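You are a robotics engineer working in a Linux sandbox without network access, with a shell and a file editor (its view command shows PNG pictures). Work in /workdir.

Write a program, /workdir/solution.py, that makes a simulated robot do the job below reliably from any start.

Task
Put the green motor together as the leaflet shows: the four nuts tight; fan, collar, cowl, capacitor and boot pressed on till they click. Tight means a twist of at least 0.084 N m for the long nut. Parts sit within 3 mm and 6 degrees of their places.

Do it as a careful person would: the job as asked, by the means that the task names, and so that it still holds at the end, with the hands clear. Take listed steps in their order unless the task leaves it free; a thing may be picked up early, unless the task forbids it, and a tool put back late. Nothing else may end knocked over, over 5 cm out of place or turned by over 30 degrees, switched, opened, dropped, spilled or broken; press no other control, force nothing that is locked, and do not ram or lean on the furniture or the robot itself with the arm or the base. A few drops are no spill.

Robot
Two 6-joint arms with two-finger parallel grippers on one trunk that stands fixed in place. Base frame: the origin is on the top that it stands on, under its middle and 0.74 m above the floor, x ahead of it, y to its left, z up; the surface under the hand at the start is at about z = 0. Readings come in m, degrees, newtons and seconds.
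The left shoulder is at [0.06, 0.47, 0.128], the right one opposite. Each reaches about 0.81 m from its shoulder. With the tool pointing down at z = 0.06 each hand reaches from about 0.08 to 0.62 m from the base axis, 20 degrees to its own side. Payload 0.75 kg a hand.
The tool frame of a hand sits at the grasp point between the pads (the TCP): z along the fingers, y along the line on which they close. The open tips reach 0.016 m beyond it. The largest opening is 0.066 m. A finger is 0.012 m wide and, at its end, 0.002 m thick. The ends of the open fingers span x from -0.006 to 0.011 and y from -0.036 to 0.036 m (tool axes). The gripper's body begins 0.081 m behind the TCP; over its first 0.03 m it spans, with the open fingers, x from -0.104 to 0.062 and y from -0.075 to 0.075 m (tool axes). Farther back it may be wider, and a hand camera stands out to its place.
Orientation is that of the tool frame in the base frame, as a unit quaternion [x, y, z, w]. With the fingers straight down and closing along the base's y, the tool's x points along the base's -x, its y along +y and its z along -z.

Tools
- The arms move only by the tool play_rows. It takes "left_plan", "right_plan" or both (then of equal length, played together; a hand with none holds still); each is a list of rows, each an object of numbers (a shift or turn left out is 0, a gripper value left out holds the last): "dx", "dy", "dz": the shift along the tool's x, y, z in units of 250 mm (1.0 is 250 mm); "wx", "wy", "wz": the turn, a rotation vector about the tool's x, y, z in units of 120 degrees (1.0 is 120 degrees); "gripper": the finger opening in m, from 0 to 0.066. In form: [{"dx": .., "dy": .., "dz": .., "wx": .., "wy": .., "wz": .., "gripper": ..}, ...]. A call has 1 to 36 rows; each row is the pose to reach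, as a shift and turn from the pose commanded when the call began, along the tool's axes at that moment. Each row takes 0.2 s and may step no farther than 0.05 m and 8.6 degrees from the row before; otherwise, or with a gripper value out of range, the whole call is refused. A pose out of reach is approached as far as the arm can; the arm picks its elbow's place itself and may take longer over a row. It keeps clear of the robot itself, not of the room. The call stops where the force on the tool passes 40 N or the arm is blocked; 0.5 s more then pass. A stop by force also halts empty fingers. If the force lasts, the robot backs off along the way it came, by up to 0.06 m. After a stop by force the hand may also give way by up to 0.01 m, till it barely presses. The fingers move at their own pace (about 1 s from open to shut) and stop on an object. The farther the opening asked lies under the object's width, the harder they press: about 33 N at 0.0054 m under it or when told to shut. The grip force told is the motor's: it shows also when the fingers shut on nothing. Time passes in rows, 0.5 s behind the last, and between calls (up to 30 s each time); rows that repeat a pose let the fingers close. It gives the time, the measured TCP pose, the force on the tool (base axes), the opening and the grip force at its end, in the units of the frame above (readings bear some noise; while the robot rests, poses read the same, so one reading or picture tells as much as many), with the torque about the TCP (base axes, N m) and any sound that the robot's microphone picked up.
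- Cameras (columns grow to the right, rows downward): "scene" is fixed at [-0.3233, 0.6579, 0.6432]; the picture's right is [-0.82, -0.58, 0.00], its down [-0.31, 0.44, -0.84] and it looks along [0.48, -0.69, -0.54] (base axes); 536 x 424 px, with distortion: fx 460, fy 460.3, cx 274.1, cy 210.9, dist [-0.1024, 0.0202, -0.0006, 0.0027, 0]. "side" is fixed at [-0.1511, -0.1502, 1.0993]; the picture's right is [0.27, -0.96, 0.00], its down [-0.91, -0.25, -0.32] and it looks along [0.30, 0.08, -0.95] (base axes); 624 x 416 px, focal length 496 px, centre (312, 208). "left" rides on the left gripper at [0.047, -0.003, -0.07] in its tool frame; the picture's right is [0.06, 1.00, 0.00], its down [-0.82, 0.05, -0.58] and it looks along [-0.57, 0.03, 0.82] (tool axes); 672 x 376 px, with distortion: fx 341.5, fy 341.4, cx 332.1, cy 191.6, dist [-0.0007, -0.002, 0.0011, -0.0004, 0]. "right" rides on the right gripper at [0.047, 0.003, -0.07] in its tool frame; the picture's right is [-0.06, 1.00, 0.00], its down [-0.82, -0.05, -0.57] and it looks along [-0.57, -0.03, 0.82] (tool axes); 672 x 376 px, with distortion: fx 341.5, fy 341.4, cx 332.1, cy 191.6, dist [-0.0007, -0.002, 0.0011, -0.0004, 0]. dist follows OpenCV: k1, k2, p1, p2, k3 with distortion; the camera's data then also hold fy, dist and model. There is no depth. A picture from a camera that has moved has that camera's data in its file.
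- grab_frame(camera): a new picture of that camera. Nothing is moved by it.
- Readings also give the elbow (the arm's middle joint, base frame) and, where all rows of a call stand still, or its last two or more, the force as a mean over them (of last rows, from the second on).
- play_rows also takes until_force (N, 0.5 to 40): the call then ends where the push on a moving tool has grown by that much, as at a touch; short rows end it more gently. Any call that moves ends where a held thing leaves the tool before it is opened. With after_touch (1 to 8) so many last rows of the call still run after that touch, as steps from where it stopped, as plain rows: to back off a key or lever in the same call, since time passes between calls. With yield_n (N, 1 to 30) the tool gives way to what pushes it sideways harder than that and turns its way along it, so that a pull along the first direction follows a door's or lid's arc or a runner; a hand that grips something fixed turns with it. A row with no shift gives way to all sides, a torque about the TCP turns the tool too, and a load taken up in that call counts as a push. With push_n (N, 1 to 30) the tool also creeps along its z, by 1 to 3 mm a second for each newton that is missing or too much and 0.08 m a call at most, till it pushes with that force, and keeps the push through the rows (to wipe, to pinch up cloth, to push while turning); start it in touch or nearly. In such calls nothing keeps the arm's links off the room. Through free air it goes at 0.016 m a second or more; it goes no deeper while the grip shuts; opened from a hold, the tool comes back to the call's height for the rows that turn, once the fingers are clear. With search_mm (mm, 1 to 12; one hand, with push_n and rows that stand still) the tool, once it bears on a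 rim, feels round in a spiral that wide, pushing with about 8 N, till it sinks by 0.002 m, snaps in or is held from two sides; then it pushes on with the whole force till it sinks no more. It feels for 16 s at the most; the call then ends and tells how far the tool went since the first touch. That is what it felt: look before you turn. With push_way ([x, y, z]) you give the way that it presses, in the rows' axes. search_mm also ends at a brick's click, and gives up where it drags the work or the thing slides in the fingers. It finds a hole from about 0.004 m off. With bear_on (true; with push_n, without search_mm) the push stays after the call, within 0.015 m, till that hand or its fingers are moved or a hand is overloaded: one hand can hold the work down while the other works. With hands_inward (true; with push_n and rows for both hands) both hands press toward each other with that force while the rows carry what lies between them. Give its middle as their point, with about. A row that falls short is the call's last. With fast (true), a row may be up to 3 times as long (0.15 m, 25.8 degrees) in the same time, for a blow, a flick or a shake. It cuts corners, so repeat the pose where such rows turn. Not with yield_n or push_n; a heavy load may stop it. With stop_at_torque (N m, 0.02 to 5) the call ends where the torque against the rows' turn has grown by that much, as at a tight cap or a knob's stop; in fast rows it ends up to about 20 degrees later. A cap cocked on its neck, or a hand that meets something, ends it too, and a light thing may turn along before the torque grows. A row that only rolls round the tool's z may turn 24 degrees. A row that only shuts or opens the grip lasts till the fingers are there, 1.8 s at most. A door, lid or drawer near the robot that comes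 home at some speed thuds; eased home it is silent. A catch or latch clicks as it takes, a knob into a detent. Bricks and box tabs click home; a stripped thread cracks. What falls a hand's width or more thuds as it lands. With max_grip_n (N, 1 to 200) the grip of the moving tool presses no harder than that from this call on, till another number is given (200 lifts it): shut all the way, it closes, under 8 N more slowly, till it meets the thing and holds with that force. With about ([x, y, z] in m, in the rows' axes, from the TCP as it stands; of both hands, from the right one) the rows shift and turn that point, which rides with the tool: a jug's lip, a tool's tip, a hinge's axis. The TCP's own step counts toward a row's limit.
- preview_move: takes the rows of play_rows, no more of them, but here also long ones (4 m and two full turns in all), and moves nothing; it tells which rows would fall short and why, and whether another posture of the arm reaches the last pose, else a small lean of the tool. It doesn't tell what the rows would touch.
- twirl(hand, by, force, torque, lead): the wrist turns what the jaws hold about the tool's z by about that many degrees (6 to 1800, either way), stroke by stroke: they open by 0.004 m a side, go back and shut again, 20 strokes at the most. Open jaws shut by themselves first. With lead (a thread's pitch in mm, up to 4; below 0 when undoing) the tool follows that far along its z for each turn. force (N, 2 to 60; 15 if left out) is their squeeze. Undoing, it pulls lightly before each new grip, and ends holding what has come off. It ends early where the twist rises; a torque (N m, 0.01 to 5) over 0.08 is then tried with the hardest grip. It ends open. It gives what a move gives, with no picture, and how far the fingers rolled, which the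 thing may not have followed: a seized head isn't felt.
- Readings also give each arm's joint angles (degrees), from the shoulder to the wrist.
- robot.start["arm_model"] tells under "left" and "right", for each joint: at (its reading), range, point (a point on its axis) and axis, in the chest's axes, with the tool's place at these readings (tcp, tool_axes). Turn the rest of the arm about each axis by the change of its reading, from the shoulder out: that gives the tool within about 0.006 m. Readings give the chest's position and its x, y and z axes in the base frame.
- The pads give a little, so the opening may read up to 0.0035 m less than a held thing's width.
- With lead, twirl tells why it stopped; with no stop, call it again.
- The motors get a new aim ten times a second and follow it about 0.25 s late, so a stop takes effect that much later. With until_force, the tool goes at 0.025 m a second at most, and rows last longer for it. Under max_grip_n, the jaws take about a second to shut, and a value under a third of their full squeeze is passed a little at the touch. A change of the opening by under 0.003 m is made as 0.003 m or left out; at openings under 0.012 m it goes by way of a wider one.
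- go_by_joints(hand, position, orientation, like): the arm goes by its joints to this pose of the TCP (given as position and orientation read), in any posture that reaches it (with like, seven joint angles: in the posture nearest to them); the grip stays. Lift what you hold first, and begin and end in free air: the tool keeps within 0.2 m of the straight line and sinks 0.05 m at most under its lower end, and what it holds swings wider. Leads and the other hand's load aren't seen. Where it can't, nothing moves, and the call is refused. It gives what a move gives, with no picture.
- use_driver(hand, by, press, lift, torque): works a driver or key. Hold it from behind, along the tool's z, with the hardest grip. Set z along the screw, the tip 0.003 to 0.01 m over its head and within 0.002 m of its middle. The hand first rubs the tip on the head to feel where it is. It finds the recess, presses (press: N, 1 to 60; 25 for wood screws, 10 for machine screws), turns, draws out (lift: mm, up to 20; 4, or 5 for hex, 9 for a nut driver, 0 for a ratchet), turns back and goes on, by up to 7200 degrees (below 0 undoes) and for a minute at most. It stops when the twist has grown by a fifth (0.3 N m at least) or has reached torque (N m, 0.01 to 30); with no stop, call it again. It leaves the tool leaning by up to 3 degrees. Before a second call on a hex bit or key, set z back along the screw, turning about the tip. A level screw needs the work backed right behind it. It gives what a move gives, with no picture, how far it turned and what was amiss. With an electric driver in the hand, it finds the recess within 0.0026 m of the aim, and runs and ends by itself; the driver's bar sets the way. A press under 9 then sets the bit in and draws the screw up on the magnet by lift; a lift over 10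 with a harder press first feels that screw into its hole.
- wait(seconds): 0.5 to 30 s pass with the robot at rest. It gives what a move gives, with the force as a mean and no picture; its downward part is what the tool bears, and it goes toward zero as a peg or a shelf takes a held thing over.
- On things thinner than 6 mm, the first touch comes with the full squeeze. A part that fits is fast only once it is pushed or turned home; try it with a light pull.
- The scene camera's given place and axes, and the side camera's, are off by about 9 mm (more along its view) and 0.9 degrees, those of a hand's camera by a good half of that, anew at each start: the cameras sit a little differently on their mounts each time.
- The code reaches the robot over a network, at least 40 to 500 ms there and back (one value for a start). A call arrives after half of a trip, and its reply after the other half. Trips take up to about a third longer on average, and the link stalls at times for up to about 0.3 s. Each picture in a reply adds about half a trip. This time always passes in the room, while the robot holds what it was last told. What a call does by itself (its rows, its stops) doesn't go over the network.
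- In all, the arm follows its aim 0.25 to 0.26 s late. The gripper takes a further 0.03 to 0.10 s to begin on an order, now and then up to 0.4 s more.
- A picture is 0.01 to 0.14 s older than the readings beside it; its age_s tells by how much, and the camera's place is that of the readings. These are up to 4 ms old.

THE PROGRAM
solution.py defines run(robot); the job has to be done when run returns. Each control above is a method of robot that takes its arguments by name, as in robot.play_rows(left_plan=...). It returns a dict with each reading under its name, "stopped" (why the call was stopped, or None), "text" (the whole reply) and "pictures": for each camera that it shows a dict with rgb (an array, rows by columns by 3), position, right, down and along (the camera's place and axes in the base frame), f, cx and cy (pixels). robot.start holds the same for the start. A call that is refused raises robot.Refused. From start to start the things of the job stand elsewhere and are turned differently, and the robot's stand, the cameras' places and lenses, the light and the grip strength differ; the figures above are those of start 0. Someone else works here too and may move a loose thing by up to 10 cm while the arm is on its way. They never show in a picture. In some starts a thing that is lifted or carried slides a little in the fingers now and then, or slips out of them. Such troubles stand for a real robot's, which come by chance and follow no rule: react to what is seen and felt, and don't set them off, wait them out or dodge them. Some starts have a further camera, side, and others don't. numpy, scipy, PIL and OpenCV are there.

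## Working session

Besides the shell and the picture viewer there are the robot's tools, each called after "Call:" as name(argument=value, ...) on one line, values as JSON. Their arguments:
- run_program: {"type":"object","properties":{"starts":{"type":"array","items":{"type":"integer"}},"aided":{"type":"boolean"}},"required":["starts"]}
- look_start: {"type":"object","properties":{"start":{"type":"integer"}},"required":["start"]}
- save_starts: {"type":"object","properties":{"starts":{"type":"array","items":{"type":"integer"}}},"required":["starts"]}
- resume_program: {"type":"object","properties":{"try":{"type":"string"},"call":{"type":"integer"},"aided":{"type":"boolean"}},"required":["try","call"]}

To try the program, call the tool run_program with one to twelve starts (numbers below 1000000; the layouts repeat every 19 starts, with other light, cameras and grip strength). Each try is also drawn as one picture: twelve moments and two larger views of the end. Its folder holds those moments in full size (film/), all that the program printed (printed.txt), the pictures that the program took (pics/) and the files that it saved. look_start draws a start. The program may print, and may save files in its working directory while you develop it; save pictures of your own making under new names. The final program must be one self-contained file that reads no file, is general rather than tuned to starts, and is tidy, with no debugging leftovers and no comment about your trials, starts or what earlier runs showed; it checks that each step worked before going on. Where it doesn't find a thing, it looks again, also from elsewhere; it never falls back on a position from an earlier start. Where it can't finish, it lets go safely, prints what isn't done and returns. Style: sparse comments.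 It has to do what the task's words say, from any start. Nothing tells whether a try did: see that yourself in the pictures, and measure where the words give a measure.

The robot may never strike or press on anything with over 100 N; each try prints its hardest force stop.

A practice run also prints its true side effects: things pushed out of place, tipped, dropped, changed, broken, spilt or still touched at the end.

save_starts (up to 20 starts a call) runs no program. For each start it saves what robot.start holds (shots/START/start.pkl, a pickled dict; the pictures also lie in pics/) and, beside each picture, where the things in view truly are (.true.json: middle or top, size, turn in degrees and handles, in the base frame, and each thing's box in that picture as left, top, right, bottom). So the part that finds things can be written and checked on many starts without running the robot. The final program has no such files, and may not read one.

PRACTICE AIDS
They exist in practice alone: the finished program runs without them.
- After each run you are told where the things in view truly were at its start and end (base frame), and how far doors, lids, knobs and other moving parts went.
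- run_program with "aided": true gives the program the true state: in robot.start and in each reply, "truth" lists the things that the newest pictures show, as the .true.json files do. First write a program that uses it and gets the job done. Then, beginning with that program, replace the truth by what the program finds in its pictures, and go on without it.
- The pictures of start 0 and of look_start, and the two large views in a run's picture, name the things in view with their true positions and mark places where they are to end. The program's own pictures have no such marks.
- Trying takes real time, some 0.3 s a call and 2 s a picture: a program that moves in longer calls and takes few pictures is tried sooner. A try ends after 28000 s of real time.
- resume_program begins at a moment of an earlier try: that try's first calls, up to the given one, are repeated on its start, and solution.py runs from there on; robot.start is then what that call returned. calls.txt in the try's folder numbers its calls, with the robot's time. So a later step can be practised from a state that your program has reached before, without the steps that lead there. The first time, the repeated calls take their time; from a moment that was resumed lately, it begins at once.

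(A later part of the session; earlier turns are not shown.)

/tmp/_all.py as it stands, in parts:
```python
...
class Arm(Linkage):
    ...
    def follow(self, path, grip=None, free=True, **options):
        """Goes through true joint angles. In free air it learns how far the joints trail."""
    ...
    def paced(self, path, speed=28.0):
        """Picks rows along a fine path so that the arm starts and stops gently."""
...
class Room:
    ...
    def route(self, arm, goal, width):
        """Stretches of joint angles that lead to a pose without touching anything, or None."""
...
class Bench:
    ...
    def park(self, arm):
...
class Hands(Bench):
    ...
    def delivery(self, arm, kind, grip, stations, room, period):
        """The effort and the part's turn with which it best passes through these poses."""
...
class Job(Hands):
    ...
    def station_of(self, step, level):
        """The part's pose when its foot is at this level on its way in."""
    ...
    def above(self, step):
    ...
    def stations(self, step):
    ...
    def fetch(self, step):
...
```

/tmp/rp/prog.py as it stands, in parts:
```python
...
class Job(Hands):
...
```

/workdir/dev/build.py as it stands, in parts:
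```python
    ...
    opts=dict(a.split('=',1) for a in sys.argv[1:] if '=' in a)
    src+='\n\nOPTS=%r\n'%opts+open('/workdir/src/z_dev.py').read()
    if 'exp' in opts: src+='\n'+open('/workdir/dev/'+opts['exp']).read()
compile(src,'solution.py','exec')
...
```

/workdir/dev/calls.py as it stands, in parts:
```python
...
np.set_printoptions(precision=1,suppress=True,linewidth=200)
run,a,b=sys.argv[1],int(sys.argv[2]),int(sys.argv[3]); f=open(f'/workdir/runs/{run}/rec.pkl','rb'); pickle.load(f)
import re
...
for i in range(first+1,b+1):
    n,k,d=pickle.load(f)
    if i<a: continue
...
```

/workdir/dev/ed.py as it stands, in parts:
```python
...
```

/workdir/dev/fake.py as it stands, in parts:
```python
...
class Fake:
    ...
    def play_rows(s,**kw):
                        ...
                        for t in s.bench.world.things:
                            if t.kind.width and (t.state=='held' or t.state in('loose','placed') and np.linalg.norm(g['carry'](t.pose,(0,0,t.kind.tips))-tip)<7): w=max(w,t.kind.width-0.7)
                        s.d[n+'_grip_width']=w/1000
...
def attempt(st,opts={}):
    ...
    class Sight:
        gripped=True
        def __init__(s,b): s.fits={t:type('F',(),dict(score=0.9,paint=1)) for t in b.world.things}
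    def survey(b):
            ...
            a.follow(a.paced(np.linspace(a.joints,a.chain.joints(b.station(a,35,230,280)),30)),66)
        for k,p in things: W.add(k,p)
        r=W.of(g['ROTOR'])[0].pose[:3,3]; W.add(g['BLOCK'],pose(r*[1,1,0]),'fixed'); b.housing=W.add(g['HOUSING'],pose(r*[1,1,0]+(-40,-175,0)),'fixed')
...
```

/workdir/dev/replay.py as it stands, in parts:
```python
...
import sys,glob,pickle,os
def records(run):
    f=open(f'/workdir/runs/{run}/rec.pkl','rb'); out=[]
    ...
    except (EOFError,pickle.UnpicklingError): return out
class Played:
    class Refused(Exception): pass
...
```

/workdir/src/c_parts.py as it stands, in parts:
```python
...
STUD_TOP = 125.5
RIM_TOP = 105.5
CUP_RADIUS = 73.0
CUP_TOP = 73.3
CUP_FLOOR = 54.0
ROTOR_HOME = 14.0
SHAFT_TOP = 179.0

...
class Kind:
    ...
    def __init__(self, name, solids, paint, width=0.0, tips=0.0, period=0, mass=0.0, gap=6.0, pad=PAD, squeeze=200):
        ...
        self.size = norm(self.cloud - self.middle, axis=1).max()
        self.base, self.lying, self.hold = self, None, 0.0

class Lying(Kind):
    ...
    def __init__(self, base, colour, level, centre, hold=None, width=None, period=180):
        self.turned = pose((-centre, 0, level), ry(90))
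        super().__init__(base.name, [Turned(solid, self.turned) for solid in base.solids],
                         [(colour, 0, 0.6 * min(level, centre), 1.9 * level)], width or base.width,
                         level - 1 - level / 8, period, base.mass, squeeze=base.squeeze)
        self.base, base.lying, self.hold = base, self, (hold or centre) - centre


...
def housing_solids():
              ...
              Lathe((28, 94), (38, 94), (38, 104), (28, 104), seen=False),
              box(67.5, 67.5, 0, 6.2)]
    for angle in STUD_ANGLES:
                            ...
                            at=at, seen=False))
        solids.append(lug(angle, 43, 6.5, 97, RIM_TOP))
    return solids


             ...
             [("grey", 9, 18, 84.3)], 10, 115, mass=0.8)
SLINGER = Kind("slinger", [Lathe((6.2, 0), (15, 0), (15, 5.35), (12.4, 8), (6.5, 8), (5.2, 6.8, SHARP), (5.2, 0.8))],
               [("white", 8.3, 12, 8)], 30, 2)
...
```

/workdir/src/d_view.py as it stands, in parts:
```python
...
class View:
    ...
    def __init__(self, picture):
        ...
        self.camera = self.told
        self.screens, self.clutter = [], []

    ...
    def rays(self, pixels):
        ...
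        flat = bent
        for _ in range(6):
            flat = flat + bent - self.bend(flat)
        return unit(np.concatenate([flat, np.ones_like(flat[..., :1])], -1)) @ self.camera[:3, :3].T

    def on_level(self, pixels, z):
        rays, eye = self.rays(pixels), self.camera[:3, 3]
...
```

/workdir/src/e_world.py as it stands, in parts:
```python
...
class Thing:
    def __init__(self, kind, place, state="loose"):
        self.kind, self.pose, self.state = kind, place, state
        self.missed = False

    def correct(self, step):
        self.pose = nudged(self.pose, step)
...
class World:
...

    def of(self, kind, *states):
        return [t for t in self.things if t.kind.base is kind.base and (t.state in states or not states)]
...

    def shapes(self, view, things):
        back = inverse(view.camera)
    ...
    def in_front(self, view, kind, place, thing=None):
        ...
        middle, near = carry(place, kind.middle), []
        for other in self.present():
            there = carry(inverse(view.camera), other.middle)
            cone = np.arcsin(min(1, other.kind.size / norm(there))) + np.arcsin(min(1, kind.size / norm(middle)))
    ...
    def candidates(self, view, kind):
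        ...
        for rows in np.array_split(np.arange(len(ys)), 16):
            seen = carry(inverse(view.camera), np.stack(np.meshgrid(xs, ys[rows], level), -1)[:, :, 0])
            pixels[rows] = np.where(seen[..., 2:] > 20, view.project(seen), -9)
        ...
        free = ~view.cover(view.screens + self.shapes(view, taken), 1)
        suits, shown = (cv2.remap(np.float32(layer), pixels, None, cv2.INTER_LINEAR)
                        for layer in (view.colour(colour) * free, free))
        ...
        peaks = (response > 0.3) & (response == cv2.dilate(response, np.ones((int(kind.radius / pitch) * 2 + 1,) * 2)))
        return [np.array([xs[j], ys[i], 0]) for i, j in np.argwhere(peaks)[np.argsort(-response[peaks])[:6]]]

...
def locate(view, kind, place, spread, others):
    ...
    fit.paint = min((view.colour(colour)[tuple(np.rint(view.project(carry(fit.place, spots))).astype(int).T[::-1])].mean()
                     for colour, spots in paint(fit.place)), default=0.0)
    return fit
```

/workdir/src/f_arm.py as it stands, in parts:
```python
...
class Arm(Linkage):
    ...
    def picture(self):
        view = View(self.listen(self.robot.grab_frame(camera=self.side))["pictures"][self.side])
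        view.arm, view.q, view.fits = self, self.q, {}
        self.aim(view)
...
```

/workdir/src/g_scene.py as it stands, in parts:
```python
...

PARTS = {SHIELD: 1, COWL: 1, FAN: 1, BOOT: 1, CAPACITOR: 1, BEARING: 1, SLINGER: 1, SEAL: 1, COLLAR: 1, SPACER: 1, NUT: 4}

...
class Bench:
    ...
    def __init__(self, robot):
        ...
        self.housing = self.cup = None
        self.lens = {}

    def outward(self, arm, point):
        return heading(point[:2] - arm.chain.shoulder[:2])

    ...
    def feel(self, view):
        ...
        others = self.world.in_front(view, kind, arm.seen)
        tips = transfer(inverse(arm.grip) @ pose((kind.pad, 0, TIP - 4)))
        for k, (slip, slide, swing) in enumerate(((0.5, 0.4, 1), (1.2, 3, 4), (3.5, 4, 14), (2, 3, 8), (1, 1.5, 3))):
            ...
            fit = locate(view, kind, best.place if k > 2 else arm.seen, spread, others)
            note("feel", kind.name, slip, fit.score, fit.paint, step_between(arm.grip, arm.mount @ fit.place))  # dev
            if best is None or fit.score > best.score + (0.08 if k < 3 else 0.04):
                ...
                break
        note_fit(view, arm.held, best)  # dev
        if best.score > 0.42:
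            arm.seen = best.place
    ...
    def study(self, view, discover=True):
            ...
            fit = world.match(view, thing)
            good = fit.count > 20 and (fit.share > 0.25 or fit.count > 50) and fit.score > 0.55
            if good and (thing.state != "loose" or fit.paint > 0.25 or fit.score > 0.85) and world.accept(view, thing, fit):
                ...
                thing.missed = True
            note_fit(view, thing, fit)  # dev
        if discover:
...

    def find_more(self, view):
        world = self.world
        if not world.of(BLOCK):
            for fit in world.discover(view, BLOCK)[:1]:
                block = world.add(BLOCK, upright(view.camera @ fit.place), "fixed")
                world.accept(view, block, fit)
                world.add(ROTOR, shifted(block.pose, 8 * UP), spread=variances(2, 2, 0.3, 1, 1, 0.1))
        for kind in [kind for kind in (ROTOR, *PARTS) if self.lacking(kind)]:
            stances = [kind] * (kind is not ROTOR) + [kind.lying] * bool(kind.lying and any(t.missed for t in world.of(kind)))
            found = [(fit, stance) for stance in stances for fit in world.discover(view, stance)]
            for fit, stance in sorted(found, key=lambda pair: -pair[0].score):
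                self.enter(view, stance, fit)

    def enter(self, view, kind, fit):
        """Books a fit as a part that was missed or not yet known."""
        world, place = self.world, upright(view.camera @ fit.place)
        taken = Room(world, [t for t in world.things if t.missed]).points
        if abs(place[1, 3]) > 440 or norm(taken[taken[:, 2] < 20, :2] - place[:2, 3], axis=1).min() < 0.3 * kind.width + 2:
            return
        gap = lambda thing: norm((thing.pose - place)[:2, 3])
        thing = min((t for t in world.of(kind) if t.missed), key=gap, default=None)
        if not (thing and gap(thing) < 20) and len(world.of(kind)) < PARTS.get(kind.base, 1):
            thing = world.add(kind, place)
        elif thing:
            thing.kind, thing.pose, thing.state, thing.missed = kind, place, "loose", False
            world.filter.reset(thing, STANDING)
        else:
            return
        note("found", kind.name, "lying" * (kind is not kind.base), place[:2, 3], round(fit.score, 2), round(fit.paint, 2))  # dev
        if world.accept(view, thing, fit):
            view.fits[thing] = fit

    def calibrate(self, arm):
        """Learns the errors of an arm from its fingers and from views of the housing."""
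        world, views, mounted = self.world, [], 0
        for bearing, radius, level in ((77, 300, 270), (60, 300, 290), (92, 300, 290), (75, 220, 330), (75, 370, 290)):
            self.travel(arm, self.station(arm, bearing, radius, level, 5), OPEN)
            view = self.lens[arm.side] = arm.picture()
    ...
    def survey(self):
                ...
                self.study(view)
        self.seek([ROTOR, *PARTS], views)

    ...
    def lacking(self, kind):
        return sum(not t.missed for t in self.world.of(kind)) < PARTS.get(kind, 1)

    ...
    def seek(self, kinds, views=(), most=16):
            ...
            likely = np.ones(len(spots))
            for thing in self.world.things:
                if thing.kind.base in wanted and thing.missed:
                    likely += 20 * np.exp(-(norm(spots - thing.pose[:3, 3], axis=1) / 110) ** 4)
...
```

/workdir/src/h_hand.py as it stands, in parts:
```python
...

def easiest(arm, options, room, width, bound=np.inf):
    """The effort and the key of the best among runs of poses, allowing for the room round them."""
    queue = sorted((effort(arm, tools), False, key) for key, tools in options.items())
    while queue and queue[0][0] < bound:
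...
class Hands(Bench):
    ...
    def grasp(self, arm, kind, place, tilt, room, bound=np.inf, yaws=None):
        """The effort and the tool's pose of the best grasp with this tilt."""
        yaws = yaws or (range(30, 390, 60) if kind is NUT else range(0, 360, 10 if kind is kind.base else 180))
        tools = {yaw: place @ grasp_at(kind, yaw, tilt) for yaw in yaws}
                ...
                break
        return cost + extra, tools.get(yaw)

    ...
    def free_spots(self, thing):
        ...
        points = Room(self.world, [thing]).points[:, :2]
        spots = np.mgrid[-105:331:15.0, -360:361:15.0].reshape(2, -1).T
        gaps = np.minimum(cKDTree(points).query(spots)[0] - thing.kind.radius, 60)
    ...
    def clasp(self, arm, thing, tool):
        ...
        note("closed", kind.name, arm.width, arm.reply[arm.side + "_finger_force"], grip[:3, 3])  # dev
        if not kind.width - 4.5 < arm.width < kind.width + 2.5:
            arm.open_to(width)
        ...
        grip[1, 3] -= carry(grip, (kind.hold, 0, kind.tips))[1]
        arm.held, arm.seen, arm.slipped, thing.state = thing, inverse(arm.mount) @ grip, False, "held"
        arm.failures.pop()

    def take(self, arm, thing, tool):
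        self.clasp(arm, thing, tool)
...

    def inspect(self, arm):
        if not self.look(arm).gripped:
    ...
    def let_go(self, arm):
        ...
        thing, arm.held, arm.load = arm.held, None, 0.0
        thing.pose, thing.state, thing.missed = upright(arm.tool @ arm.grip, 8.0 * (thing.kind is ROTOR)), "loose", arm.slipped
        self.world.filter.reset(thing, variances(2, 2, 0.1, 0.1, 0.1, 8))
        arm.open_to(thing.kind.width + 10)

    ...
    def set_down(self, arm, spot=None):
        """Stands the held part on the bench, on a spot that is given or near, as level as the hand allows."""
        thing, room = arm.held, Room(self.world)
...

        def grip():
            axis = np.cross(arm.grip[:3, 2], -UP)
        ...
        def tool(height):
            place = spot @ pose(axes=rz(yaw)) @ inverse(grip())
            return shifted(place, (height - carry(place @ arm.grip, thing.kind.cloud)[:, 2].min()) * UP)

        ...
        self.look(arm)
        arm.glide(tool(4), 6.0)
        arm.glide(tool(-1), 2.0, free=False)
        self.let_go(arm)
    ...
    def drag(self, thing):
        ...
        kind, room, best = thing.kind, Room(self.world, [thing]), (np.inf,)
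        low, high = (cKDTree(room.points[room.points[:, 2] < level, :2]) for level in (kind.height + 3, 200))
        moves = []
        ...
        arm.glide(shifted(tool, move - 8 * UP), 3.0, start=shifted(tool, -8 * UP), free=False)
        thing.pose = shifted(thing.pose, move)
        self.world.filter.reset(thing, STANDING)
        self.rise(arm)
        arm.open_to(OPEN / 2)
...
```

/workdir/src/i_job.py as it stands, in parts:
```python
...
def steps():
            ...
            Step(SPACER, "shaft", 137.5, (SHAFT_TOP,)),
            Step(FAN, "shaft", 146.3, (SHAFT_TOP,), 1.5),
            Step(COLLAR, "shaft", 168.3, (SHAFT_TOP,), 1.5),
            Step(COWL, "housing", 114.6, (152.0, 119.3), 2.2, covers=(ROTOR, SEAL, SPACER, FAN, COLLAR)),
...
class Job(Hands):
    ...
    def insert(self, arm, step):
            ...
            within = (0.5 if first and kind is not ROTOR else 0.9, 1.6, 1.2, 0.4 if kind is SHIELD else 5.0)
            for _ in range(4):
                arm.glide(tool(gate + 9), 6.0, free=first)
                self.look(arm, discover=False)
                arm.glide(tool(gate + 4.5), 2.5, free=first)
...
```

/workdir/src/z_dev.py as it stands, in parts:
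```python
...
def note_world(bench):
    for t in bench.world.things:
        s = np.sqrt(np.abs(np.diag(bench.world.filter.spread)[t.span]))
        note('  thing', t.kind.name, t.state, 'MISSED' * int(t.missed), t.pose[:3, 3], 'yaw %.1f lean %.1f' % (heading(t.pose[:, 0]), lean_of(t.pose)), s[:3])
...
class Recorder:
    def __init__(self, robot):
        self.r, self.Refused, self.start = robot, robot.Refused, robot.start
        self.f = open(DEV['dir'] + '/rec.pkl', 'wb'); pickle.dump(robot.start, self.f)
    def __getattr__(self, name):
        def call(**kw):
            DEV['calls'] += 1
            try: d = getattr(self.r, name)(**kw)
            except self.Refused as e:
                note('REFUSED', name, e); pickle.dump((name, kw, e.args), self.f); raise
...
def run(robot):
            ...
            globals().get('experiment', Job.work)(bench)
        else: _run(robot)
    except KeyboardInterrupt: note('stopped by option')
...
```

```bash
cd /workdir; cat > /tmp/e3.py <<'EOF'
import sys; sys.path.insert(0,'/workdir/dev')
from ed import sub, between
# ---- parts
sub('c_parts.py','RIM_TOP = 105.5\n','PLATE, PLATE_TOP = 67.5, 6.2\nRIM_TOP = 105.5\n')
sub('c_parts.py','ROTOR_HOME = 14.0\n','ROTOR_HOME, ROTOR_IN_BLOCK = 14.0, 8.0\n')
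sub('c_parts.py','self.base, self.lying, self.hold = self, None, 0.0','self.base, self.lying, self.turned, self.hold = self, None, pose(), 0.0')
between('c_parts.py','        self.turned = pose((-centre','\n\ndef lug','''        turned = pose((-centre, 0, level), ry(90))
        super().__init__(base.name, [Turned(solid, turned) for solid in base.solids],
                         [(colour, 0, 0.5 * min(level, centre), 2 * level)], width or base.width,
                         level - 1 - level / 8, period, base.mass, squeeze=base.squeeze)
        self.base, base.lying, self.turned, self.hold = base, self, turned, (hold or centre) - centre
''')
sub('c_parts.py','box(67.5, 67.5, 0, 6.2)]','box(PLATE, PLATE, 0, PLATE_TOP)]')
sub('c_parts.py','''        solids.append(lug(angle, 43, 6.5, 97, RIM_TOP))
''','''        solids.append(lug(angle, 43, 6.5, 97, RIM_TOP))
        solids.append(Lathe((0, 6), (6.5, 6), (5, 11), (0, 11), at=around(82, angle), seen=False))
''')
sub('c_parts.py','''SLINGER = Kind(''','''STAND = Kind("stand", BLOCK.solids + [Turned(ROTOR.solids[0], pose(ROTOR_IN_BLOCK * UP))], BLOCK.paint, period=90)
SLINGER = Kind(''')
# ---- view
sub('d_view.py','self.screens, self.clutter = [], []','self.screens, self.clutter, self.fits, self.doubts = [], [], {}, {}')
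sub('f_arm.py','view.arm, view.q, view.fits = self, self.q, {}','view.arm, view.q = self, self.q')
# ---- world
sub('e_world.py','''        self.missed = False

    def correct''','''        self.missed = state == "lost"

    def correct''')
sub('e_world.py','''    def of(self, kind, *states):''','''    def put(self, thing, kind, place, spread=STANDING):
        thing.kind, thing.pose, thing.state, thing.missed = kind, place, "loose", False
        self.filter.reset(thing, spread)

    def of(self, kind, *states):''')
sub('e_world.py','''    def shapes(self, view, things):''','''    def certain(self, view):
        return [t for t in self.present() if not t.missed and t not in view.doubts]

    def ground(self, points):
        """The height at which a small thing rests there: on the bench or on the housing's plate."""
        on_plate = [(np.abs(carry(inverse(t.pose), points)[..., :2]) < PLATE).all(-1) for t in self.of(HOUSING)]
        return PLATE_TOP * sum(on_plate)

    def shapes(self, view, things):''')
sub('e_world.py','''        for other in self.present():
            there''','''        for other in self.present() if thing in self.things else self.certain(view):
            there''')
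between('e_world.py','''            seen = carry(inverse(view.camera), np.stack(np.meshgrid''','''        suits, shown =''','''            points = np.stack(np.meshgrid(xs, ys[rows], level), -1)[:, :, 0]
            points[..., 2] += self.ground(points) * (kind.size < 35)
            seen = carry(inverse(view.camera), points)
            pixels[rows] = np.where(seen[..., 2:] > 20, view.project(seen), -9)
        taken = self.shapes(view, [t for t in self.certain(view) if t.kind.height > 20 or t.kind.radius > kind.radius - 3])
        raised = [([solid for solid in solids if solid.hull[:, 2].max() > 7], place) for solids, place in taken]
        free = ~view.cover(view.screens + raised, 1)
''')
sub('e_world.py','''        return [np.array([xs[j], ys[i], 0]) for i, j in np.argwhere(peaks)[np.argsort(-response[peaks])[:6]]]''',
'''        spots = [np.array([xs[j], ys[i], 0]) for i, j in np.argwhere(peaks)[np.argsort(-response[peaks])[:6]]]
        return [spot + self.ground(spot) * (kind.size < 35) * UP for spot in spots]''')
sub('e_world.py','''                     for colour, spots in paint(fit.place)), default=0.0)
''','''                     for colour, spots in paint(fit.place)), default=0.0)
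    fit.merit = fit.score + fit.paint / 4
''')
# ---- scene
sub('g_scene.py','''PARTS = {SHIELD: 1, COWL: 1, FAN: 1, BOOT: 1, CAPACITOR: 1, BEARING: 1, SLINGER: 1, SEAL: 1, COLLAR: 1, SPACER: 1, NUT: 4}''',
'''LOOSE = (BLOCK, ROTOR, SHIELD, COWL, FAN, BOOT, CAPACITOR, BEARING, SLINGER, SEAL, COLLAR, SPACER, NUT)''')
sub('g_scene.py','''        self.lens = {}
''','''        self.lens = {}
        for kind in LOOSE + (NUT,) * 3:
            self.world.add(kind, pose(), "lost")
''')
between('g_scene.py','''            good = fit.count > 20 and''','''            note_fit(view, thing, fit)''','''            loose, shown = thing.state == "loose", fit.count > 20 and (fit.share > 0.25 or fit.count > 50)
            good = shown and fit.score > 0.55 and fit.merit > loose * (0.9 if thing.missed else 0.72)
            if good and world.accept(view, thing, fit):
                view.fits[thing], thing.missed = fit, False
            elif loose and fit.share > 0.8 and size > 13:
                thing.missed = True
            if loose and shown and fit.merit < 0.95:
                view.doubts[thing] = fit.merit
''')
between('g_scene.py','''    def find_more(self, view):''','''    def calibrate(self, arm):''','''    def find_more(self, view):
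        world = self.world
        (block,), (rotor,) = world.of(BLOCK), world.of(ROTOR)
        for fit in world.discover(view, STAND)[:1] if rotor.missed else ():
            world.put(block, BLOCK, upright(view.camera @ fit.place))
            world.accept(view, block, fit)
            world.put(rotor, ROTOR, shifted(block.pose, ROTOR_IN_BLOCK * UP), variances(2, 2, 0.3, 1, 1, 0.1))
            note("found stand", block.pose[:2, 3], fit.score, fit.paint)  # dev
        for kind in filter(self.lacking, LOOSE):
            fallen = kind.lying and any(t.missed for t in world.of(kind, "loose"))
            stances = [kind] * (kind not in (BLOCK, ROTOR) or not rotor.missed) + [kind.lying] * bool(fallen)
            found = [(fit, stance) for stance in stances for fit in world.discover(view, stance)]
            for fit, stance in sorted(found, key=lambda pair: -pair[0].merit):
                self.enter(view, stance, fit)

    def enter(self, view, kind, fit):
        """Books a fit as a part that is lacking, also in place of another that suits the picture less."""
        world, place = self.world, view.camera @ fit.place
        place = upright(place, world.ground(place[:3, 3]) * (kind.size < 35))
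        gap = lambda thing: norm((thing.pose - place)[:2, 3])
        beaten = [t for t, merit in view.doubts.items() if gap(t) < 0.3 * (kind.width + t.kind.width) and merit < fit.merit - 0.12]
        taken = Room(world, beaten + [t for t in world.things if t.missed]).points - place[:3, 3]
        if abs(place[1, 3]) > 440 or norm(taken[np.abs(taken[:, 2] - 10) < 8, :2], axis=1).min() < 0.3 * kind.width + 2:
            return
        for thing in beaten:
            note("beaten", thing.kind.name, view.doubts[thing])  # dev
            thing.state, thing.missed = "lost", True
        for thing in sorted((t for t in world.of(kind) if t.missed), key=lambda t: 20 if t.state == "lost" else gap(t))[:1]:
            note("found", kind.name, "lying" * (kind is not kind.base), place[:3, 3], heading(place[:, 0]), fit.score, fit.paint)  # dev
            world.put(thing, kind, place)
            view.doubts.pop(thing, None)
            if fit.merit < 0.95:
                view.doubts[thing] = fit.merit
            if world.accept(view, thing, fit):
                view.fits[thing] = fit

''')
sub('g_scene.py','self.seek([ROTOR, *PARTS], views)','self.seek(LOOSE, views)')
sub('g_scene.py','return sum(not t.missed for t in self.world.of(kind)) < PARTS.get(kind, 1)','return any(thing.missed for thing in self.world.of(kind))')
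sub('g_scene.py','''            for thing in self.world.things:
                if thing.kind.base in wanted''','''            for thing in self.world.present():
                if thing.kind.base in wanted''')
# ---- hands
sub('h_hand.py','def easiest(arm, options, room, width, bound=np.inf):','def easiest(arm, options, room, width, bound=np.inf, extra=lambda key: 0):')
sub('h_hand.py','queue = sorted((effort(arm, tools), False, key)','queue = sorted((effort(arm, tools) + extra(key), False, key)')
between('h_hand.py','''        yaws = yaws or (range(30''','''        return cost + extra, tools.get(yaw)''','''        skew = lambda yaw: abs(wrap(yaw - 30, 60)) / 7 * (kind is NUT)
        yaws = yaws or range(0, 360, 10 if kind is kind.base else 180)
        tools = {yaw: place @ grasp_at(kind, yaw, tilt) for yaw in yaws if skew(yaw) < 3}
        options = {yaw: (tool, backed(tool, HOVER), shifted(tool, 35 * UP)) for yaw, tool in tools.items()}
        for extra, width in zip((0, 4), openings(kind)):
            cost, yaw = easiest(arm, options, room, width, bound - extra, skew)
            if yaw is not None:
                break
''')
sub('h_hand.py','np.mgrid[-105:331:15.0, -360:361:15.0]','np.mgrid[-15:331:15.0, -360:361:15.0]')
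sub('h_hand.py','''        arm.held, arm.seen, arm.slipped, thing.state''','''        if kind.base is NUT and arm.width < NUT.width + 0.3:
            grip = grip @ kind.turned
            grip = grip @ pose(axes=rz(wrap(heading(grip[1]), 60))) @ inverse(kind.turned)
        arm.held, arm.seen, arm.slipped, thing.state''')
sub('h_hand.py','''        if not kind.width - 4.5 < arm.width < kind.width + 2.5:''','''        if not kind.base.width - 4.5 < arm.width < kind.width + 2.5:''')
between('h_hand.py','''    def take(self, arm, thing, tool):''','''    def inspect(self, arm):''','''    def take(self, arm, thing, tool, lift=35 * UP):
        self.clasp(arm, thing, tool)
        arm.load = thing.kind.mass
        arm.glide(shifted(arm.tool, lift), 6.0, free=False)
        self.inspect(arm)

    def stand_up(self, thing):
        """Gets a lying part upright again, after moving it to where there is room for that if need be.

        The rotor is lifted by its shaft till it hangs, and stays in the hand.
        """
        kind = thing.kind
        _, arm, tool = self.upending(kind, thing.pose, Room(self.world, [thing]))
        if arm is None:
            if not self.relay(thing, lambda spot, room, bound: self.upending(kind, spot, room, bound)[0]):
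                self.drag(thing)
            return
        note("stand up", kind.name, arm.side, _, 180 - lean_of(tool), arm.chain.joints(tool))  # dev
        self.take(arm, thing, tool, thing.pose[:3, :3] @ (-60, 0, 160) if kind.base is ROTOR else 35 * UP)
        flipped = kind.period == 180 and arm.grip[2, 0] > 0
        thing.kind, arm.seen = kind.base, arm.seen @ pose(axes=rz(180 * flipped)) @ kind.turned
        if kind.base is not ROTOR:
            self.set_down(arm)

''')
between('h_hand.py','''        thing.pose, thing.state, thing.missed = upright(arm.tool @ arm.grip, 8.0''','''        arm.open_to(thing.kind.width + 10)''','''        place = upright(arm.tool @ arm.grip, ROTOR_IN_BLOCK * (thing.kind is ROTOR))
        self.world.put(thing, thing.kind, place, variances(2, 2, 0.1, 0.1, 0.1, 8))
        thing.missed = arm.slipped
''')
between('h_hand.py','''        """Stands the held part on the bench, on a spot''','''        def grip():''','''        """Stands the held part on a spot that is given or near, as level as the hand allows; the rotor in its block."""
        thing, room = arm.held, Room(self.world)
        merit = lambda option: option[0] - norm((option[1] - arm.tool)[:2, 3]) / 8
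        spots = [spot] * (spot is not None) + [s for _, s in sorted(self.free_spots(thing), key=merit, reverse=True)[:120:4]]
        if thing.kind is ROTOR:
            spots = [shifted(self.world.of(BLOCK)[0].pose, ROTOR_IN_BLOCK * UP)]

''')
sub('h_hand.py','''(height - carry(place @ arm.grip, thing.kind.cloud)[:, 2].min()) * UP)''','''(spot[2, 3] + height - carry(place @ arm.grip, thing.kind.cloud)[:, 2].min()) * UP)''')
sub('h_hand.py','''        arm.glide(tool(4), 6.0)
''','''        if thing.kind is ROTOR:
            arm.settle(tool(26), arm.grip[:3, 3], (0.7, 2, 1.5, 8))
        arm.glide(tool(4), 6.0)
''')
sub('h_hand.py','''        low, high = (cKDTree(room.points[room.points[:, 2] < level, :2]) for level in (kind.height + 3, 200))''',
'''        heights = room.points[:, 2] - thing.pose[2, 3]
        low, high = (cKDTree(room.points[(heights > 0.8) & (heights < level), :2]) for level in (kind.height + 3, 200))''')
sub('h_hand.py','''        thing.pose = shifted(thing.pose, move)
        self.world.filter.reset(thing, STANDING)
''','''        place = shifted(thing.pose, move)
        self.world.put(thing, kind, upright(place, self.world.ground(place[:3, 3])))
''')
sub('g_scene.py','''        note_fit(view, arm.held, best)  # dev
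''','''        for swing in (25, -25, 50, -50, 75, -75) * (best.score < 0.5 or kind is ROTOR.lying):
            fit = locate(view, kind, arm.seen @ pivot @ pose(axes=ry(swing)) @ inverse(pivot), spread_of(2, 3, 10), others)
            note("swing", swing, fit.score)  # dev
            if fit.score > max(best.score, 0.55):
                best = fit
        note_fit(view, arm.held, best)  # dev
''')
between('g_scene.py','''        tips = transfer(inverse(arm.grip)''','''            note("feel"''','''        pivot = inverse(arm.grip) @ pose((kind.pad, 0, TIP - 4))

        def spread_of(slip, slide, swing):
            own = variances(slip, 0.4, slip, 0.5, swing, min(swing, 5))
            return transfer(pivot) @ own @ transfer(pivot).T + variances(0, 0, slide, 0, 0, 0)

        for k, (slip, slide, swing) in enumerate(((0.5, 0.4, 1), (1.2, 3, 4), (3.5, 4, 14), (2, 3, 8), (1, 1.5, 3))):
            fit = locate(view, kind, best.place if k > 2 else arm.seen, spread_of(slip, slide, swing), others)
''')
# ---- job
sub('i_job.py','''        for _ in range(6):
            if all(t.missed''','''        for _ in range(6):
            for arm in self.arms:
                if arm.held:
                    return arm
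            if all(t.missed''')
sub('i_job.py','''        for _ in range(4):
            high = self.check(step) - step.home > 2.0
''','''        for tried in range(4):
            high = self.check(step) - step.home > (3.0 if tried or step.rest > step.home else 2.0)
''')
sub('i_job.py','Step(FAN, "shaft", 146.3,','Step(FAN, "shaft", 146.6,')
sub('i_job.py','Step(COLLAR, "shaft", 168.3,','Step(COLLAR, "shaft", 168.5,')
# ---- dev
sub('z_dev.py','''        self.f = open(DEV['dir'] + '/rec.pkl', 'wb'); pickle.dump(robot.start, self.f)
''','''        self.n = 0; self.f = open(DEV['dir'] + '/rec000.pkl', 'wb'); pickle.dump(robot.start, self.f)
''')
sub('z_dev.py','''            DEV['calls'] += 1
''','''            DEV['calls'] += 1
            if self.f.tell() > 30e6: self.n += 1; self.f.close(); self.f = open(DEV['dir'] + '/rec%03d.pkl' % self.n, 'wb')
''')
sub('z_dev.py','''        else: _run(robot)''','''        elif 'exp' in OPTS: experiment(Job(robot))
        else: _run(robot)''')
sub('z_dev.py','''    for t in bench.world.things:
        s = np''','''    for t in bench.world.present():
        s = np''')
between('/workdir/dev/replay.py','def records(run):','class Played','''def stream(run):
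    for name in sorted(glob.glob(f'/workdir/runs/{run}/rec*.pkl')):
        f=open(name,'rb')
        try:
            while True: yield pickle.load(f)
        except (EOFError,pickle.UnpicklingError): pass
def records(run): return list(stream(run))
''')
sub('/workdir/dev/calls.py',"f=open(f'/workdir/runs/{run}/rec.pkl','rb'); pickle.load(f)","sys.path.insert(0,'/workdir/dev'); from replay import stream; f=stream(run); next(f)")
sub('/workdir/dev/calls.py',"n,k,d=pickle.load(f)","n,k,d=next(f)")
between('/workdir/dev/fake.py',"        for k,p in things: W.add(k,p)","        b.cup=","""        def put(k,p): W.put(W.of(k,'lost')[0],k,p)
        for k,p in things: put(k,p)
        r=W.of(g['ROTOR'])[0].pose[:3,3]; put(g['BLOCK'],pose(r*[1,1,0])); b.housing=W.add(g['HOUSING'],pose(r*[1,1,0]+(-40,-175,0)),'fixed')
""")
between('/workdir/dev/fake.py',"        have={k","        b.lens=","""        for t in W.things:
            if t.state=='lost':
                sp=[p for gap,p in b.free_spots(t) if p[0,3]<20 and (60<p[1,3]<300 if t.kind.name in('nut','bearing','slinger') else -300<p[1,3]<-60)]; put(t.kind,sp[R.rng.integers(len(sp))])
""")
sub('/workdir/dev/fake.py',"dict(score=0.9,paint=1)","dict(score=0.9,paint=1,merit=1.1)")
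EOF
python /tmp/e3.py && python dev/build.py; export OMP_NUM_THREADS=1 OPENBLAS_NUM_THREADS=1; (timeout 550 python dev/fake.py 0 1 2 3 4 5 6 7 8 9 > /tmp/f1.txt 2>&1 &  timeout 550 python dev/fake.py 10 11 12 13 14 15 16 17 18 > /tmp/f2.txt 2>&1; wait); cat /tmp/f1.txt /tmp/f2.txt | grep -v "is put together" | cut -c1-260
```

```text
2403 lines dev
0 calls 711 sim 585 cpu 33 roto:L10/0.4 slin:L20/3.7 bear:L20/5.3 end:L0/2.8 nut:L0/3.9 nut:L0/4.9 RELAY nut:L0/3.7 RELAY nut:R0/3.7 dust:R30/5.6 spac:R10/3.0 fan:R20/2.8 coll:R20/6.3 cowl:R0/0.5 capa:R10/1.0 boot:R0/3.6
1 calls 390 sim 570 cpu 26 roto:L10/0.4 slin:L20/5.8 bear:L20/7.0 end:L10/2.5 nut:L0/4.1 nut:L0/4.6 nut:L0/6.1 nut:L0/8.8 dust:R0/3.4 spac:R0/3.8 fan:R30/3.6 coll:R0/3.2 cowl:R0/0.9 capa:R10/1.2 boot:R0/3.5
2 calls 688 sim 578 cpu 42 roto:L10/0.9 DRAG  slin:L30/6.2 bear:R0/4.1 end:L10/2.5 nut:L0/3.8 nut:L0/4.6 nut:L0/4.3 RELAY nut:R0/4.0 dust:R0/3.1 spac:R0/3.5 fan:R20/2.8 coll:R0/3.7 cowl:R10/0.5 capa:R10/1.1 boot:R0/3.7
3 calls 455 sim 577 cpu 24 roto:L10/0.9 slin:L30/4.4 bear:L30/6.9 end:L10/2.4 nut:L0/3.7 nut:L0/4.8 nut:L0/4.8 RELAY nut:R0/4.1 dust:R0/3.1 spac:R10/3.1 fan:R20/3.1 coll:R0/3.8 cowl:R10/0.6 capa:R20/2.1 boot:R10/5.2
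4 calls 629 sim 558 cpu 27 roto:L10/0.4 slin:L10/2.7 bear:L30/5.3 end:L0/2.6 nut:L0/3.8 nut:L0/4.4 nut:L0/5.7 RELAY nut:R0/3.7 dust:R10/4.2 spac:R0/3.1 fan:R10/2.0 coll:R0/4.0 cowl:R0/0.5 capa:R10/0.9 boot:R0/2.9
5 calls 388 sim 576 cpu 31 roto:L10/0.4 slin:L30/4.9 bear:L10/3.6 end:L0/2.5 nut:L0/3.7 nut:L0/4.0 nut:L0/3.8 nut:L0/5.0 dust:R28/8.6 spac:R28/9.6 fan:R20/2.9 coll:R0/3.1 cowl:R0/0.6 capa:R10/1.3 boot:R0/2.9
6 calls 383 sim 560 cpu 27 roto:L10/0.9 slin:L30/9.0 bear:L20/5.9 end:L10/3.5 nut:L0/3.7 nut:L0/4.8 nut:L0/3.9 RELAY nut:R0/3.8 dust:R0/3.1 spac:R0/3.1 fan:R0/1.9 coll:R0/3.0 cowl:R0/0.8 capa:R20/2.2 boot:R0/3.7
7 calls 471 sim 583 cpu 27 roto:R20/1.7 slin:L20/6.3 bear:L30/6.3 end:L20/3.0 nut:L0/4.3 RELAY nut:R0/4.0 nut:L0/4.1 RELAY nut:R0/4.2 dust:R0/3.2 spac:R0/3.9 fan:R10/1.8 coll:R10/4.8 cowl:R0/0.4 capa:R30/3.2 boot:R0/3.0
8 calls 482 sim 561 cpu 26 roto:L10/0.4 slin:L30/5.3 bear:L10/4.2 end:L0/2.7 nut:L0/3.8 nut:L0/4.2 nut:L0/4.7 RELAY nut:L0/4.6 dust:R0/3.1 spac:R10/4.2 fan:R10/1.9 coll:R0/3.8 cowl:R0/0.5 capa:R10/1.3 boot:R10/5.3
9 calls 381 sim 558 cpu 26 roto:L10/0.4 slin:L30/6.6 bear:L10/6.5 end:L0/2.7 nut:L0/4.5 nut:L0/4.3 nut:L0/4.6 nut:R0/8.2 dust:R28/8.9 spac:R20/4.1 fan:R20/2.7 coll:R0/3.0 cowl:R0/0.4 capa:R10/1.1 boot:R0/3.3
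10 calls 583 sim 607 cpu 46 roto:R20/1.7 slin:R10/5.3 DRAG  bear:L30/5.5 end:L10/4.2 nut:L0/3.9 RELAY nut:R0/4.2 nut:L0/4.0 RELAY nut:R0/3.8 dust:R10/5.0 spac:R0/3.1 fan:R0/1.8 coll:R10/4.7 cowl:R0/0.5 capa:R10/1.9 boot:R0/3.9
11 calls 629 sim 575 cpu 28 roto:L10/0.4 slin:L0/3.2 bear:L10/3.0 end:L10/2.6 nut:L0/3.7 nut:L0/4.4 nut:L0/8.8 RELAY nut:R0/4.2 dust:R20/7.1 spac:R0/3.2 fan:R30/3.5 coll:R0/3.0 cowl:R0/0.6 capa:R10/0.9 boot:R10/2.8
12 calls 641 sim 566 cpu 28 roto:L10/0.4 slin:L30/5.3 bear:L30/5.5 end:L0/3.0 nut:L0/3.7 nut:L0/4.1 nut:L0/3.9 RELAY nut:L0/4.9 dust:R10/6.1 spac:R30/5.3 fan:R20/2.9 coll:R20/6.4 cowl:R0/0.4 capa:R30/3.5 boot:R0/3.2
13 calls 400 sim 553 cpu 20 roto:L10/0.4 slin:L0/3.4 bear:L10/3.5 end:L0/3.1 nut:L0/3.8 nut:L0/4.5 nut:L0/4.4 nut:L0/5.4 dust:R0/3.6 spac:R10/3.5 fan:R10/2.5 coll:R0/3.5 cowl:R0/0.8 capa:R20/1.6 boot:R0/3.2
14 calls 472 sim 586 cpu 31 roto:L10/0.4 slin:L20/4.4 bear:L20/7.4 end:L0/2.5 nut:L0/3.9 nut:L0/4.3 nut:L0/4.2 RELAY nut:L0/4.8 dust:R30/5.5 spac:R0/3.1 fan:R10/1.9 coll:R10/4.8 cowl:R0/0.4 capa:R10/1.1 boot:R0/3.3
15 calls 478 sim 571 cpu 26 roto:R20/1.7 slin:L20/3.7 bear:L30/8.3 end:L20/4.1 nut:L0/3.9 nut:R0/10.3 nut:L0/3.8 RELAY nut:R0/3.9 dust:R0/3.2 spac:R0/3.7 fan:R0/1.8 coll:R10/5.0 cowl:R0/0.5 capa:R10/1.5 boot:R0/3.9
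16 calls 629 sim 577 cpu 28 roto:L10/0.4 slin:L0/4.8 bear:L30/6.9 end:L10/2.6 nut:L0/3.9 nut:L0/4.3 nut:L0/4.4 RELAY nut:R0/3.7 dust:R0/3.3 spac:R0/3.1 fan:R10/2.6 coll:R0/3.0 cowl:R0/0.7 capa:R20/3.0 boot:R0/3.2
17 calls 385 sim 544 cpu 21 roto:L10/0.4 slin:L20/5.4 bear:L10/3.1 end:L0/3.1 nut:L0/3.9 nut:L0/4.6 nut:L0/4.3 nut:L0/7.8 dust:R0/3.5 spac:R0/3.7 fan:R0/1.9 coll:R0/3.0 cowl:R0/0.4 capa:R10/1.5 boot:R10/3.0
18 calls 443 sim 567 cpu 26 roto:L10/0.4 slin:L20/6.8 bear:L0/3.7 end:L0/2.9 nut:L0/3.8 nut:L0/4.1 nut:L0/4.1 nut:L0/5.5 dust:R0/3.3 spac:R10/3.0 fan:R0/1.9 coll:R0/3.5 cowl:R0/0.4 capa:R10/1.3 boot:R10/5.8
```

```bash
cd /workdir; cat > dev/x6.py <<'EOF'
def _truth(b, kind, tag):
    for cam in ('scene',):
        b.robot.grab_frame(camera=cam)
        note(tag, kind.name, [([round(1000 * c) for c in t['centre']], t['yaw'], t['tilt']) for t in DEV['truth'] or [] if NAMES.get(kind.name, kind.name) in t['name'] and 'boot' not in t['name'] * (kind is CAPACITOR) and ('fan' not in kind.name or 'cooling' in t['name'])])
def _drop(b, arm, step, rng):
    kind = step.kind
    cost, yaw = b.delivery(arm, kind, arm.grip, b.stations(step), Room(b.world))
    goal = b.station_of(step, b.above(step)) @ pose(axes=rz(yaw or 0)) @ inverse(arm.grip)
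    rows = [r for s in Room(b.world).route(arm, goal, arm.width) or [] for r in arm.paced(s)]
    far = [i for i, q in enumerate(rows) if norm((arm.chain.tool(q) @ arm.grip - b.housing.pose)[:2, 3]) > 45 + kind.radius * 0.7]
    k = int(rng.integers(1, max(len(far), 2)))
    thing, held = arm.held, arm.held
    place = arm.chain.tool(rows[k]) @ arm.grip if rows else arm.tool @ arm.grip
    note('DROP', kind.name, 'row', k, len(rows), 'at', place[:3, 3])
    arm.held = None
    try:
        if rows: arm.follow(rows[:k + 1] + [rows[k]] * 2, [None] * max(k - 1, 0) + [kind.width + 6] * (min(k, 1) + 3))
    except Trouble as t: note('drop stopped', t)
    arm.held, arm.slipped = held, True
    b.recover(step)
    return thing
def _regain(b, step, rng):
    for attempt in range(4):
        try:
            if attempt: b.recover(step)
            return b.fetch(step)
        except b.troubles as t:
            note('TROUBLE', t, '' if isinstance(t, Trouble) else traceback.format_exc())
            if 'not found' in str(t) or 'out of reach' in str(t): break
    with suppress(*b.troubles): b.recover(step)
def experiment(b):
    b.survey(); note_world(b)
    seek = b.seek; b.seek = lambda kinds: seek(kinds, most=6)
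    seed = int(1e4 * abs(b.robot.start['left_position'][0]) + 1e4 * abs(b.robot.start['right_position'][2]))
    rng = np.random.default_rng(seed); S = b.steps
    arm = _regain(b, S[0], rng)
    if rng.random() < float(OPTS.get('rotor', 0.3)):
        _drop(b, arm, S[0], rng); _truth(b, ROTOR, 'FELL'); arm = _regain(b, S[0], rng); note('RESULT rotor', bool(arm))
    try:
        if not arm: raise Trouble('no rotor')
        b.insert(arm, S[0]); b.check(S[0])
    except b.troubles as t:
        note('TROUBLE', t); b.recover(S[0])
        b.world.add(ROTOR, shifted(b.housing.pose, 14 * UP), 'covered'); r = b.world.things.pop(); base = b.base; b.base = lambda step: r if step.guide == 'shaft' else base(step)
    order = [S[i] for i in (4, 1, 13, 5, 8, 2, 14, 9, 6, 11, 10, 3, 12)]
    for step in order:
        if time.time() - DEV['t0'] > float(OPTS.get('limit', 4200)): break
        kind = step.kind; checkpoint(b, kind.name)
        if kind is BOOT: step.guide = 'cup'
        arm = _regain(b, step, rng)
        if not arm: note('RESULT', kind.name, 'not even taken'); continue
        others = [t for t in b.world.of(kind, 'loose')]
        try:
            thing = _drop(b, arm, step, rng)
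            for t in others: t.state = 'fixed'
            _truth(b, kind, 'FELL')
            arm = _regain(b, step, rng)
            note('RESULT', kind.name, bool(arm), arm and step_between(grasp_at(kind, 0, 0), grasp_at(kind, 0, 0))[:0])
            if arm: note_truth(kind); b.set_down(arm)
            else: thing.state, thing.missed = ('fixed' if not thing.missed else 'covered'), False
        except b.troubles as t:
            note('TROUBLE outer', t, '' if isinstance(t, Trouble) else traceback.format_exc())
            with suppress(*b.troubles): b.recover(step)
        for t in others: t.state = 'loose'
    for arm in b.arms:
        with suppress(*b.troubles): b.park(arm)
EOF
cat > dev/p6.py <<'EOF'
R.grab_frame=lambda camera: R.reply(0.1)
EOF
export OMP_NUM_THREADS=1 OPENBLAS_NUM_THREADS=1; timeout 550 python dev/fake.py 0 exp=x6.py patch=p6.py rotor=1 | cut -c1-600; grep -E "DROP|RESULT|TROUB|Error" /tmp/fake0/log.txt | cut -c1-150 | head -50
```

```text
 2014, in fetch
    self.seek([kind])
    ~~~~~~~~~^^^^^^^^
  File "/tmp/fake0/prog.py", line 2437, in <lambda>
    seek = b.seek; b.seek = lambda kinds: seek(kinds, most=6)
                                          ~~~~^^^^^^^^^^^^^^^
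  File "/tmp/fake0/prog.py", line 1643, in seek
    unseen *= 1 - 0.85 * self.coverage(self.look(arm), spots)
                         ~~~~~~~~~~~~~^^^^^^^^^^^^^^^^^^^^^^^
  File "/tmp/fake0/prog.py", line 1609, in coverage
    seen = carry(inverse(view.camera), spots)
                         ^^^^^^^^^^^
AttributeError: 'Sight' object has no attribute 'camera'

0 calls 15 sim 23 cpu 2 roto:L10/0.4
[9 14s] DROP rotor row 13 22 at [150.15 164.99 140.13]
    _drop(b, arm, S[0], rng); _truth(b, ROTOR, 'FELL'); arm = _regain(b, S[0], rng); note('RESULT rotor', bool(arm))
AttributeError: 'Sight' object has no attribute 'camera'
```

```bash
cd /workdir; cat > dev/p6.py <<'EOF'
R.grab_frame=lambda camera: R.reply(0.1)
look=g['Job'].look
def look2(b,arm,**kw):
    for t in b.world.present():
        if t.missed:
            k=t.kind.base.lying or t.kind.base
            spots=sorted(b.free_spots(t),key=lambda s:np.linalg.norm((s[1]-t.pose)[:2,3])+R.rng.uniform(0,60)+max(0,k.radius+5-s[0])*9)
            b.world.put(t,k,spots[0][1]@g['pose'](axes=g['rz'](R.rng.uniform(0,360))))
    return look(b,arm)
g['Job'].look=look2
EOF
sed -i "s/g\['carry'\](t.pose,(0,0,t.kind.tips))-tip)<7/g['carry'](t.pose,(t.kind.hold,0,t.kind.tips))-tip)<7/" dev/fake.py
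export OMP_NUM_THREADS=1 OPENBLAS_NUM_THREADS=1; timeout 550 python dev/fake.py 0 exp=x6.py patch=p6.py rotor=1 | cut -c1-600; grep -E "DROP|RESULT|TROUB|Error|stand up|set down|relay|drag" /tmp/fake0/log.txt | cut -c1-150 | head -70
```

```text
0 calls 637 sim 703 cpu 31 roto:L10/0.4 nut:L0/3.5 nut:L0/3.3 slin:L20/3.7 RELAY slin:R0/2.6 capa:R10/0.5 RELAY capa:R10/0.5 nut:L0/3.4 nut:L0/3.8 dust:R30/4.3 dust:R0/2.2 bear:L20/3.5 bear:L0/1.4 boot:R0/1.2 TROUBLE THE BOOT WAS NOT FOUND  spac:R10/2.8 spac:R0/3.1 nut:L0/3.7 nut:L0/4.1 coll:R20/5.8 coll:R0/2.9 fan:R20/2.8 fan:R10/1.9 end:L0/1.3 end:L10/0.6 cowl:R0/0.5 cowl:R0/0.4
[9 14s] DROP rotor row 13 22 at [150.15 164.99 140.13]
[14 21s] stand up rotor left 4.49 29.0 [ 44.82  51.06  51.39  11.5  104.22  23.67]
[19 35s] RESULT rotor True
[84 70s] DROP nut row 12 23 at [153.91 170.49 125.07]
[89 76s] stand up nut left 3.19 38.0 [104.16  14.82 124.05 -36.31  66.31 140.75]
[95 85s] set down 12 [ 75. 195.] 39.95 [112.01  14.53 126.21 -35.94  67.83 -35.51]
[106 107s] RESULT nut True []
[107 107s] set down 0 [ 75. 195.] 0.04 [ 86.88  -0.37 133.79  -0.01  46.61  -3.11]
[124 120s] DROP slinger row 3 17 at [ 32.96 116.26 109.35]
[136 125s] relay 2.54 left 10.0 [315.  15.]
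[141 135s] set down 0 [315.  15.] 10.02 [60.7  49.64 50.61  0.06 89.77  0.8 ]
[146 146s] stand up slinger left 1.12 38.0 [ 60.95  22.   109.73  -3.44  10.29   4.17]
[151 155s] set down 12 [315.  15.] 39.91 [46.64 53.01 55.04 36.08 90.24 60.78]
[162 179s] RESULT slinger True []
[162 179s] set down 0 [315.  15.] 0.04 [62.26 47.03 56.68 -0.01 76.32  2.23]
[175 193s] DROP capacitor row 4 11 at [ 132.32 -159.76   84.83]
[180 198s] relay 2.72 right 10.0 [ 225. -180.]
[185 207s] set down 0 [ 225. -180.] 9.96 [ 60.29   4.77 126.43   0.16  38.83   0.11]
[190 215s] stand up capacitor right 1.5 35.0 [60.24 33.58 88.26  0.12 93.16  0.17]
[195 224s] set down 0 [ 240. -165.] 55.07 [  49.92   42.85   75.59   17.78  113.89 -160.81]
[207 249s] RESULT capacitor True []
[207 249s] set down 0 [ 240. -165.] 9.8 [ 59.38   2.7  122.     0.2   45.5   -0.7 ]
[265 264s] DROP nut row 14 22 at [ 91.25  13.7  182.95]
[271 271s] stand up nut left 6.7 44.0 [115.74  18.14 122.58 -62.79  50.   125.85]
[278 284s] set down 6 [ 30. 150.] 39.94 [115.79  22.47 112.39 -32.72  74.11 -36.91]
[289 306s] RESULT nut True []
[290 306s] set down 0 [ 30. 150.] 0.13 [ 95.39   6.83 124.04  -0.17  49.12  35.5 ]
[306 329s] DROP dust seal row 6 18 at [  -2.79 -166.39  176.43]
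[312 334s] stand up dust seal right 2.39 44.0 [127.24  16.89 123.92 -44.63  66.72 140.28]
[318 345s] set down 6 [ -15. -180.] 40.01 [115.57  28.16 102.91 -15.5   86.43 -18.17]
[328 365s] RESULT dust seal True []
[328 365s] set down 0 [ -15. -180.] 0.04 [104.45   4.66 128.38  -0.01  46.99   4.46]
[344 384s] DROP bearing row 1 23 at [105.75  96.14  62.42]
[351 389s] stand up bearing left 6.2 29.0 [ 66.03  16.19 116.2   35.41  56.35  61.98]
[357 397s] set down 12 [ 75. 210.] 49.06 [113.02  20.17 122.66 -34.49  77.79 153.08]
[371 420s] RESULT bearing True []
[372 420s] set down 0 [ 75. 210.] 0.08 [ 86.75  -1.5  136.39  -0.01  45.18  -3.24]
[383 435s] DROP boot row 8 10 at [ 136.71 -100.27  122.63]
[388 440s] TROUBLE the boot was not found 
[388 440s] RESULT boot False None
[400 453s] DROP spacer row 8 23 at [ -23.65 -262.12  155.38]
[406 459s] stand up spacer right 3.61 35.0 [108.39  17.33 118.75   0.87  78.92   1.05]
[412 468s] set down 6 [ -15. -270.] 49.08 [127.29  21.58 120.3  -17.1   85.11 166.29]
[428 490s] RESULT spacer True []
[429 490s] set down 0 [ -15. -270.] 0.12 [110.53  -9.53 145.4    0.    44.     0.57]
[487 505s] DROP nut row 15 19 at [ 81.99  55.04 147.52]
[494 512s] stand up nut left 5.33 38.0 [  79.25    6.7   137.12   90.61   12.07 -106.51]
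[500 523s] set down 12 [ 75. 120.] 40.0 [110.74  14.73 125.93 -52.49  54.11 -51.56]
[511 543s] RESULT nut True []
[512 543s] set down 0 [ 75. 120.] 0.01 [ 87.45  11.3  117.66   0.    51.04  67.45]
[529 562s] DROP collar row 15 27 at [  50.37 -193.31  242.72]
[534 570s] stand up collar right 1.97 44.0 [112.08  24.79 110.03 -20.96  85.17 158.57]
[542 588s] set down 6 [  60. -255.] 39.98 [105.57  16.45 123.94 -15.9   77.42 -15.71]
[558 608s] RESULT collar True []
[559 608s] set down 0 [  60. -255.] 0.07 [ 90.01  -9.4  145.23  -0.01  44.1    0.06]
[572 621s] DROP fan row 9 21 at [  79.46 -263.25  139.22]
[584 635s] RESULT fan True []
[585 635s] set down 0 [ 150. -210.] 9.95 [ 71.05  -6.77 140.46  -0.31  36.37   1.25]
[597 648s] DROP end shield row 15 23 at [230.82 113.51 208.41]
[607 664s] RESULT end shield True []
[607 664s] set down 0 [330. 240.] 9.93 [ 37.48   6.8  122.8    7.94  42.28 -38.09]
[618 679s] DROP cowl row 8 21 at [ 237.68 -290.22  166.23]
[629 692s] RESULT cowl True []
[630 692s] set down 0 [ 270. -300.] 0.04 [ 39.01  -7.39 129.86   0.01  57.57  -0.96]
```

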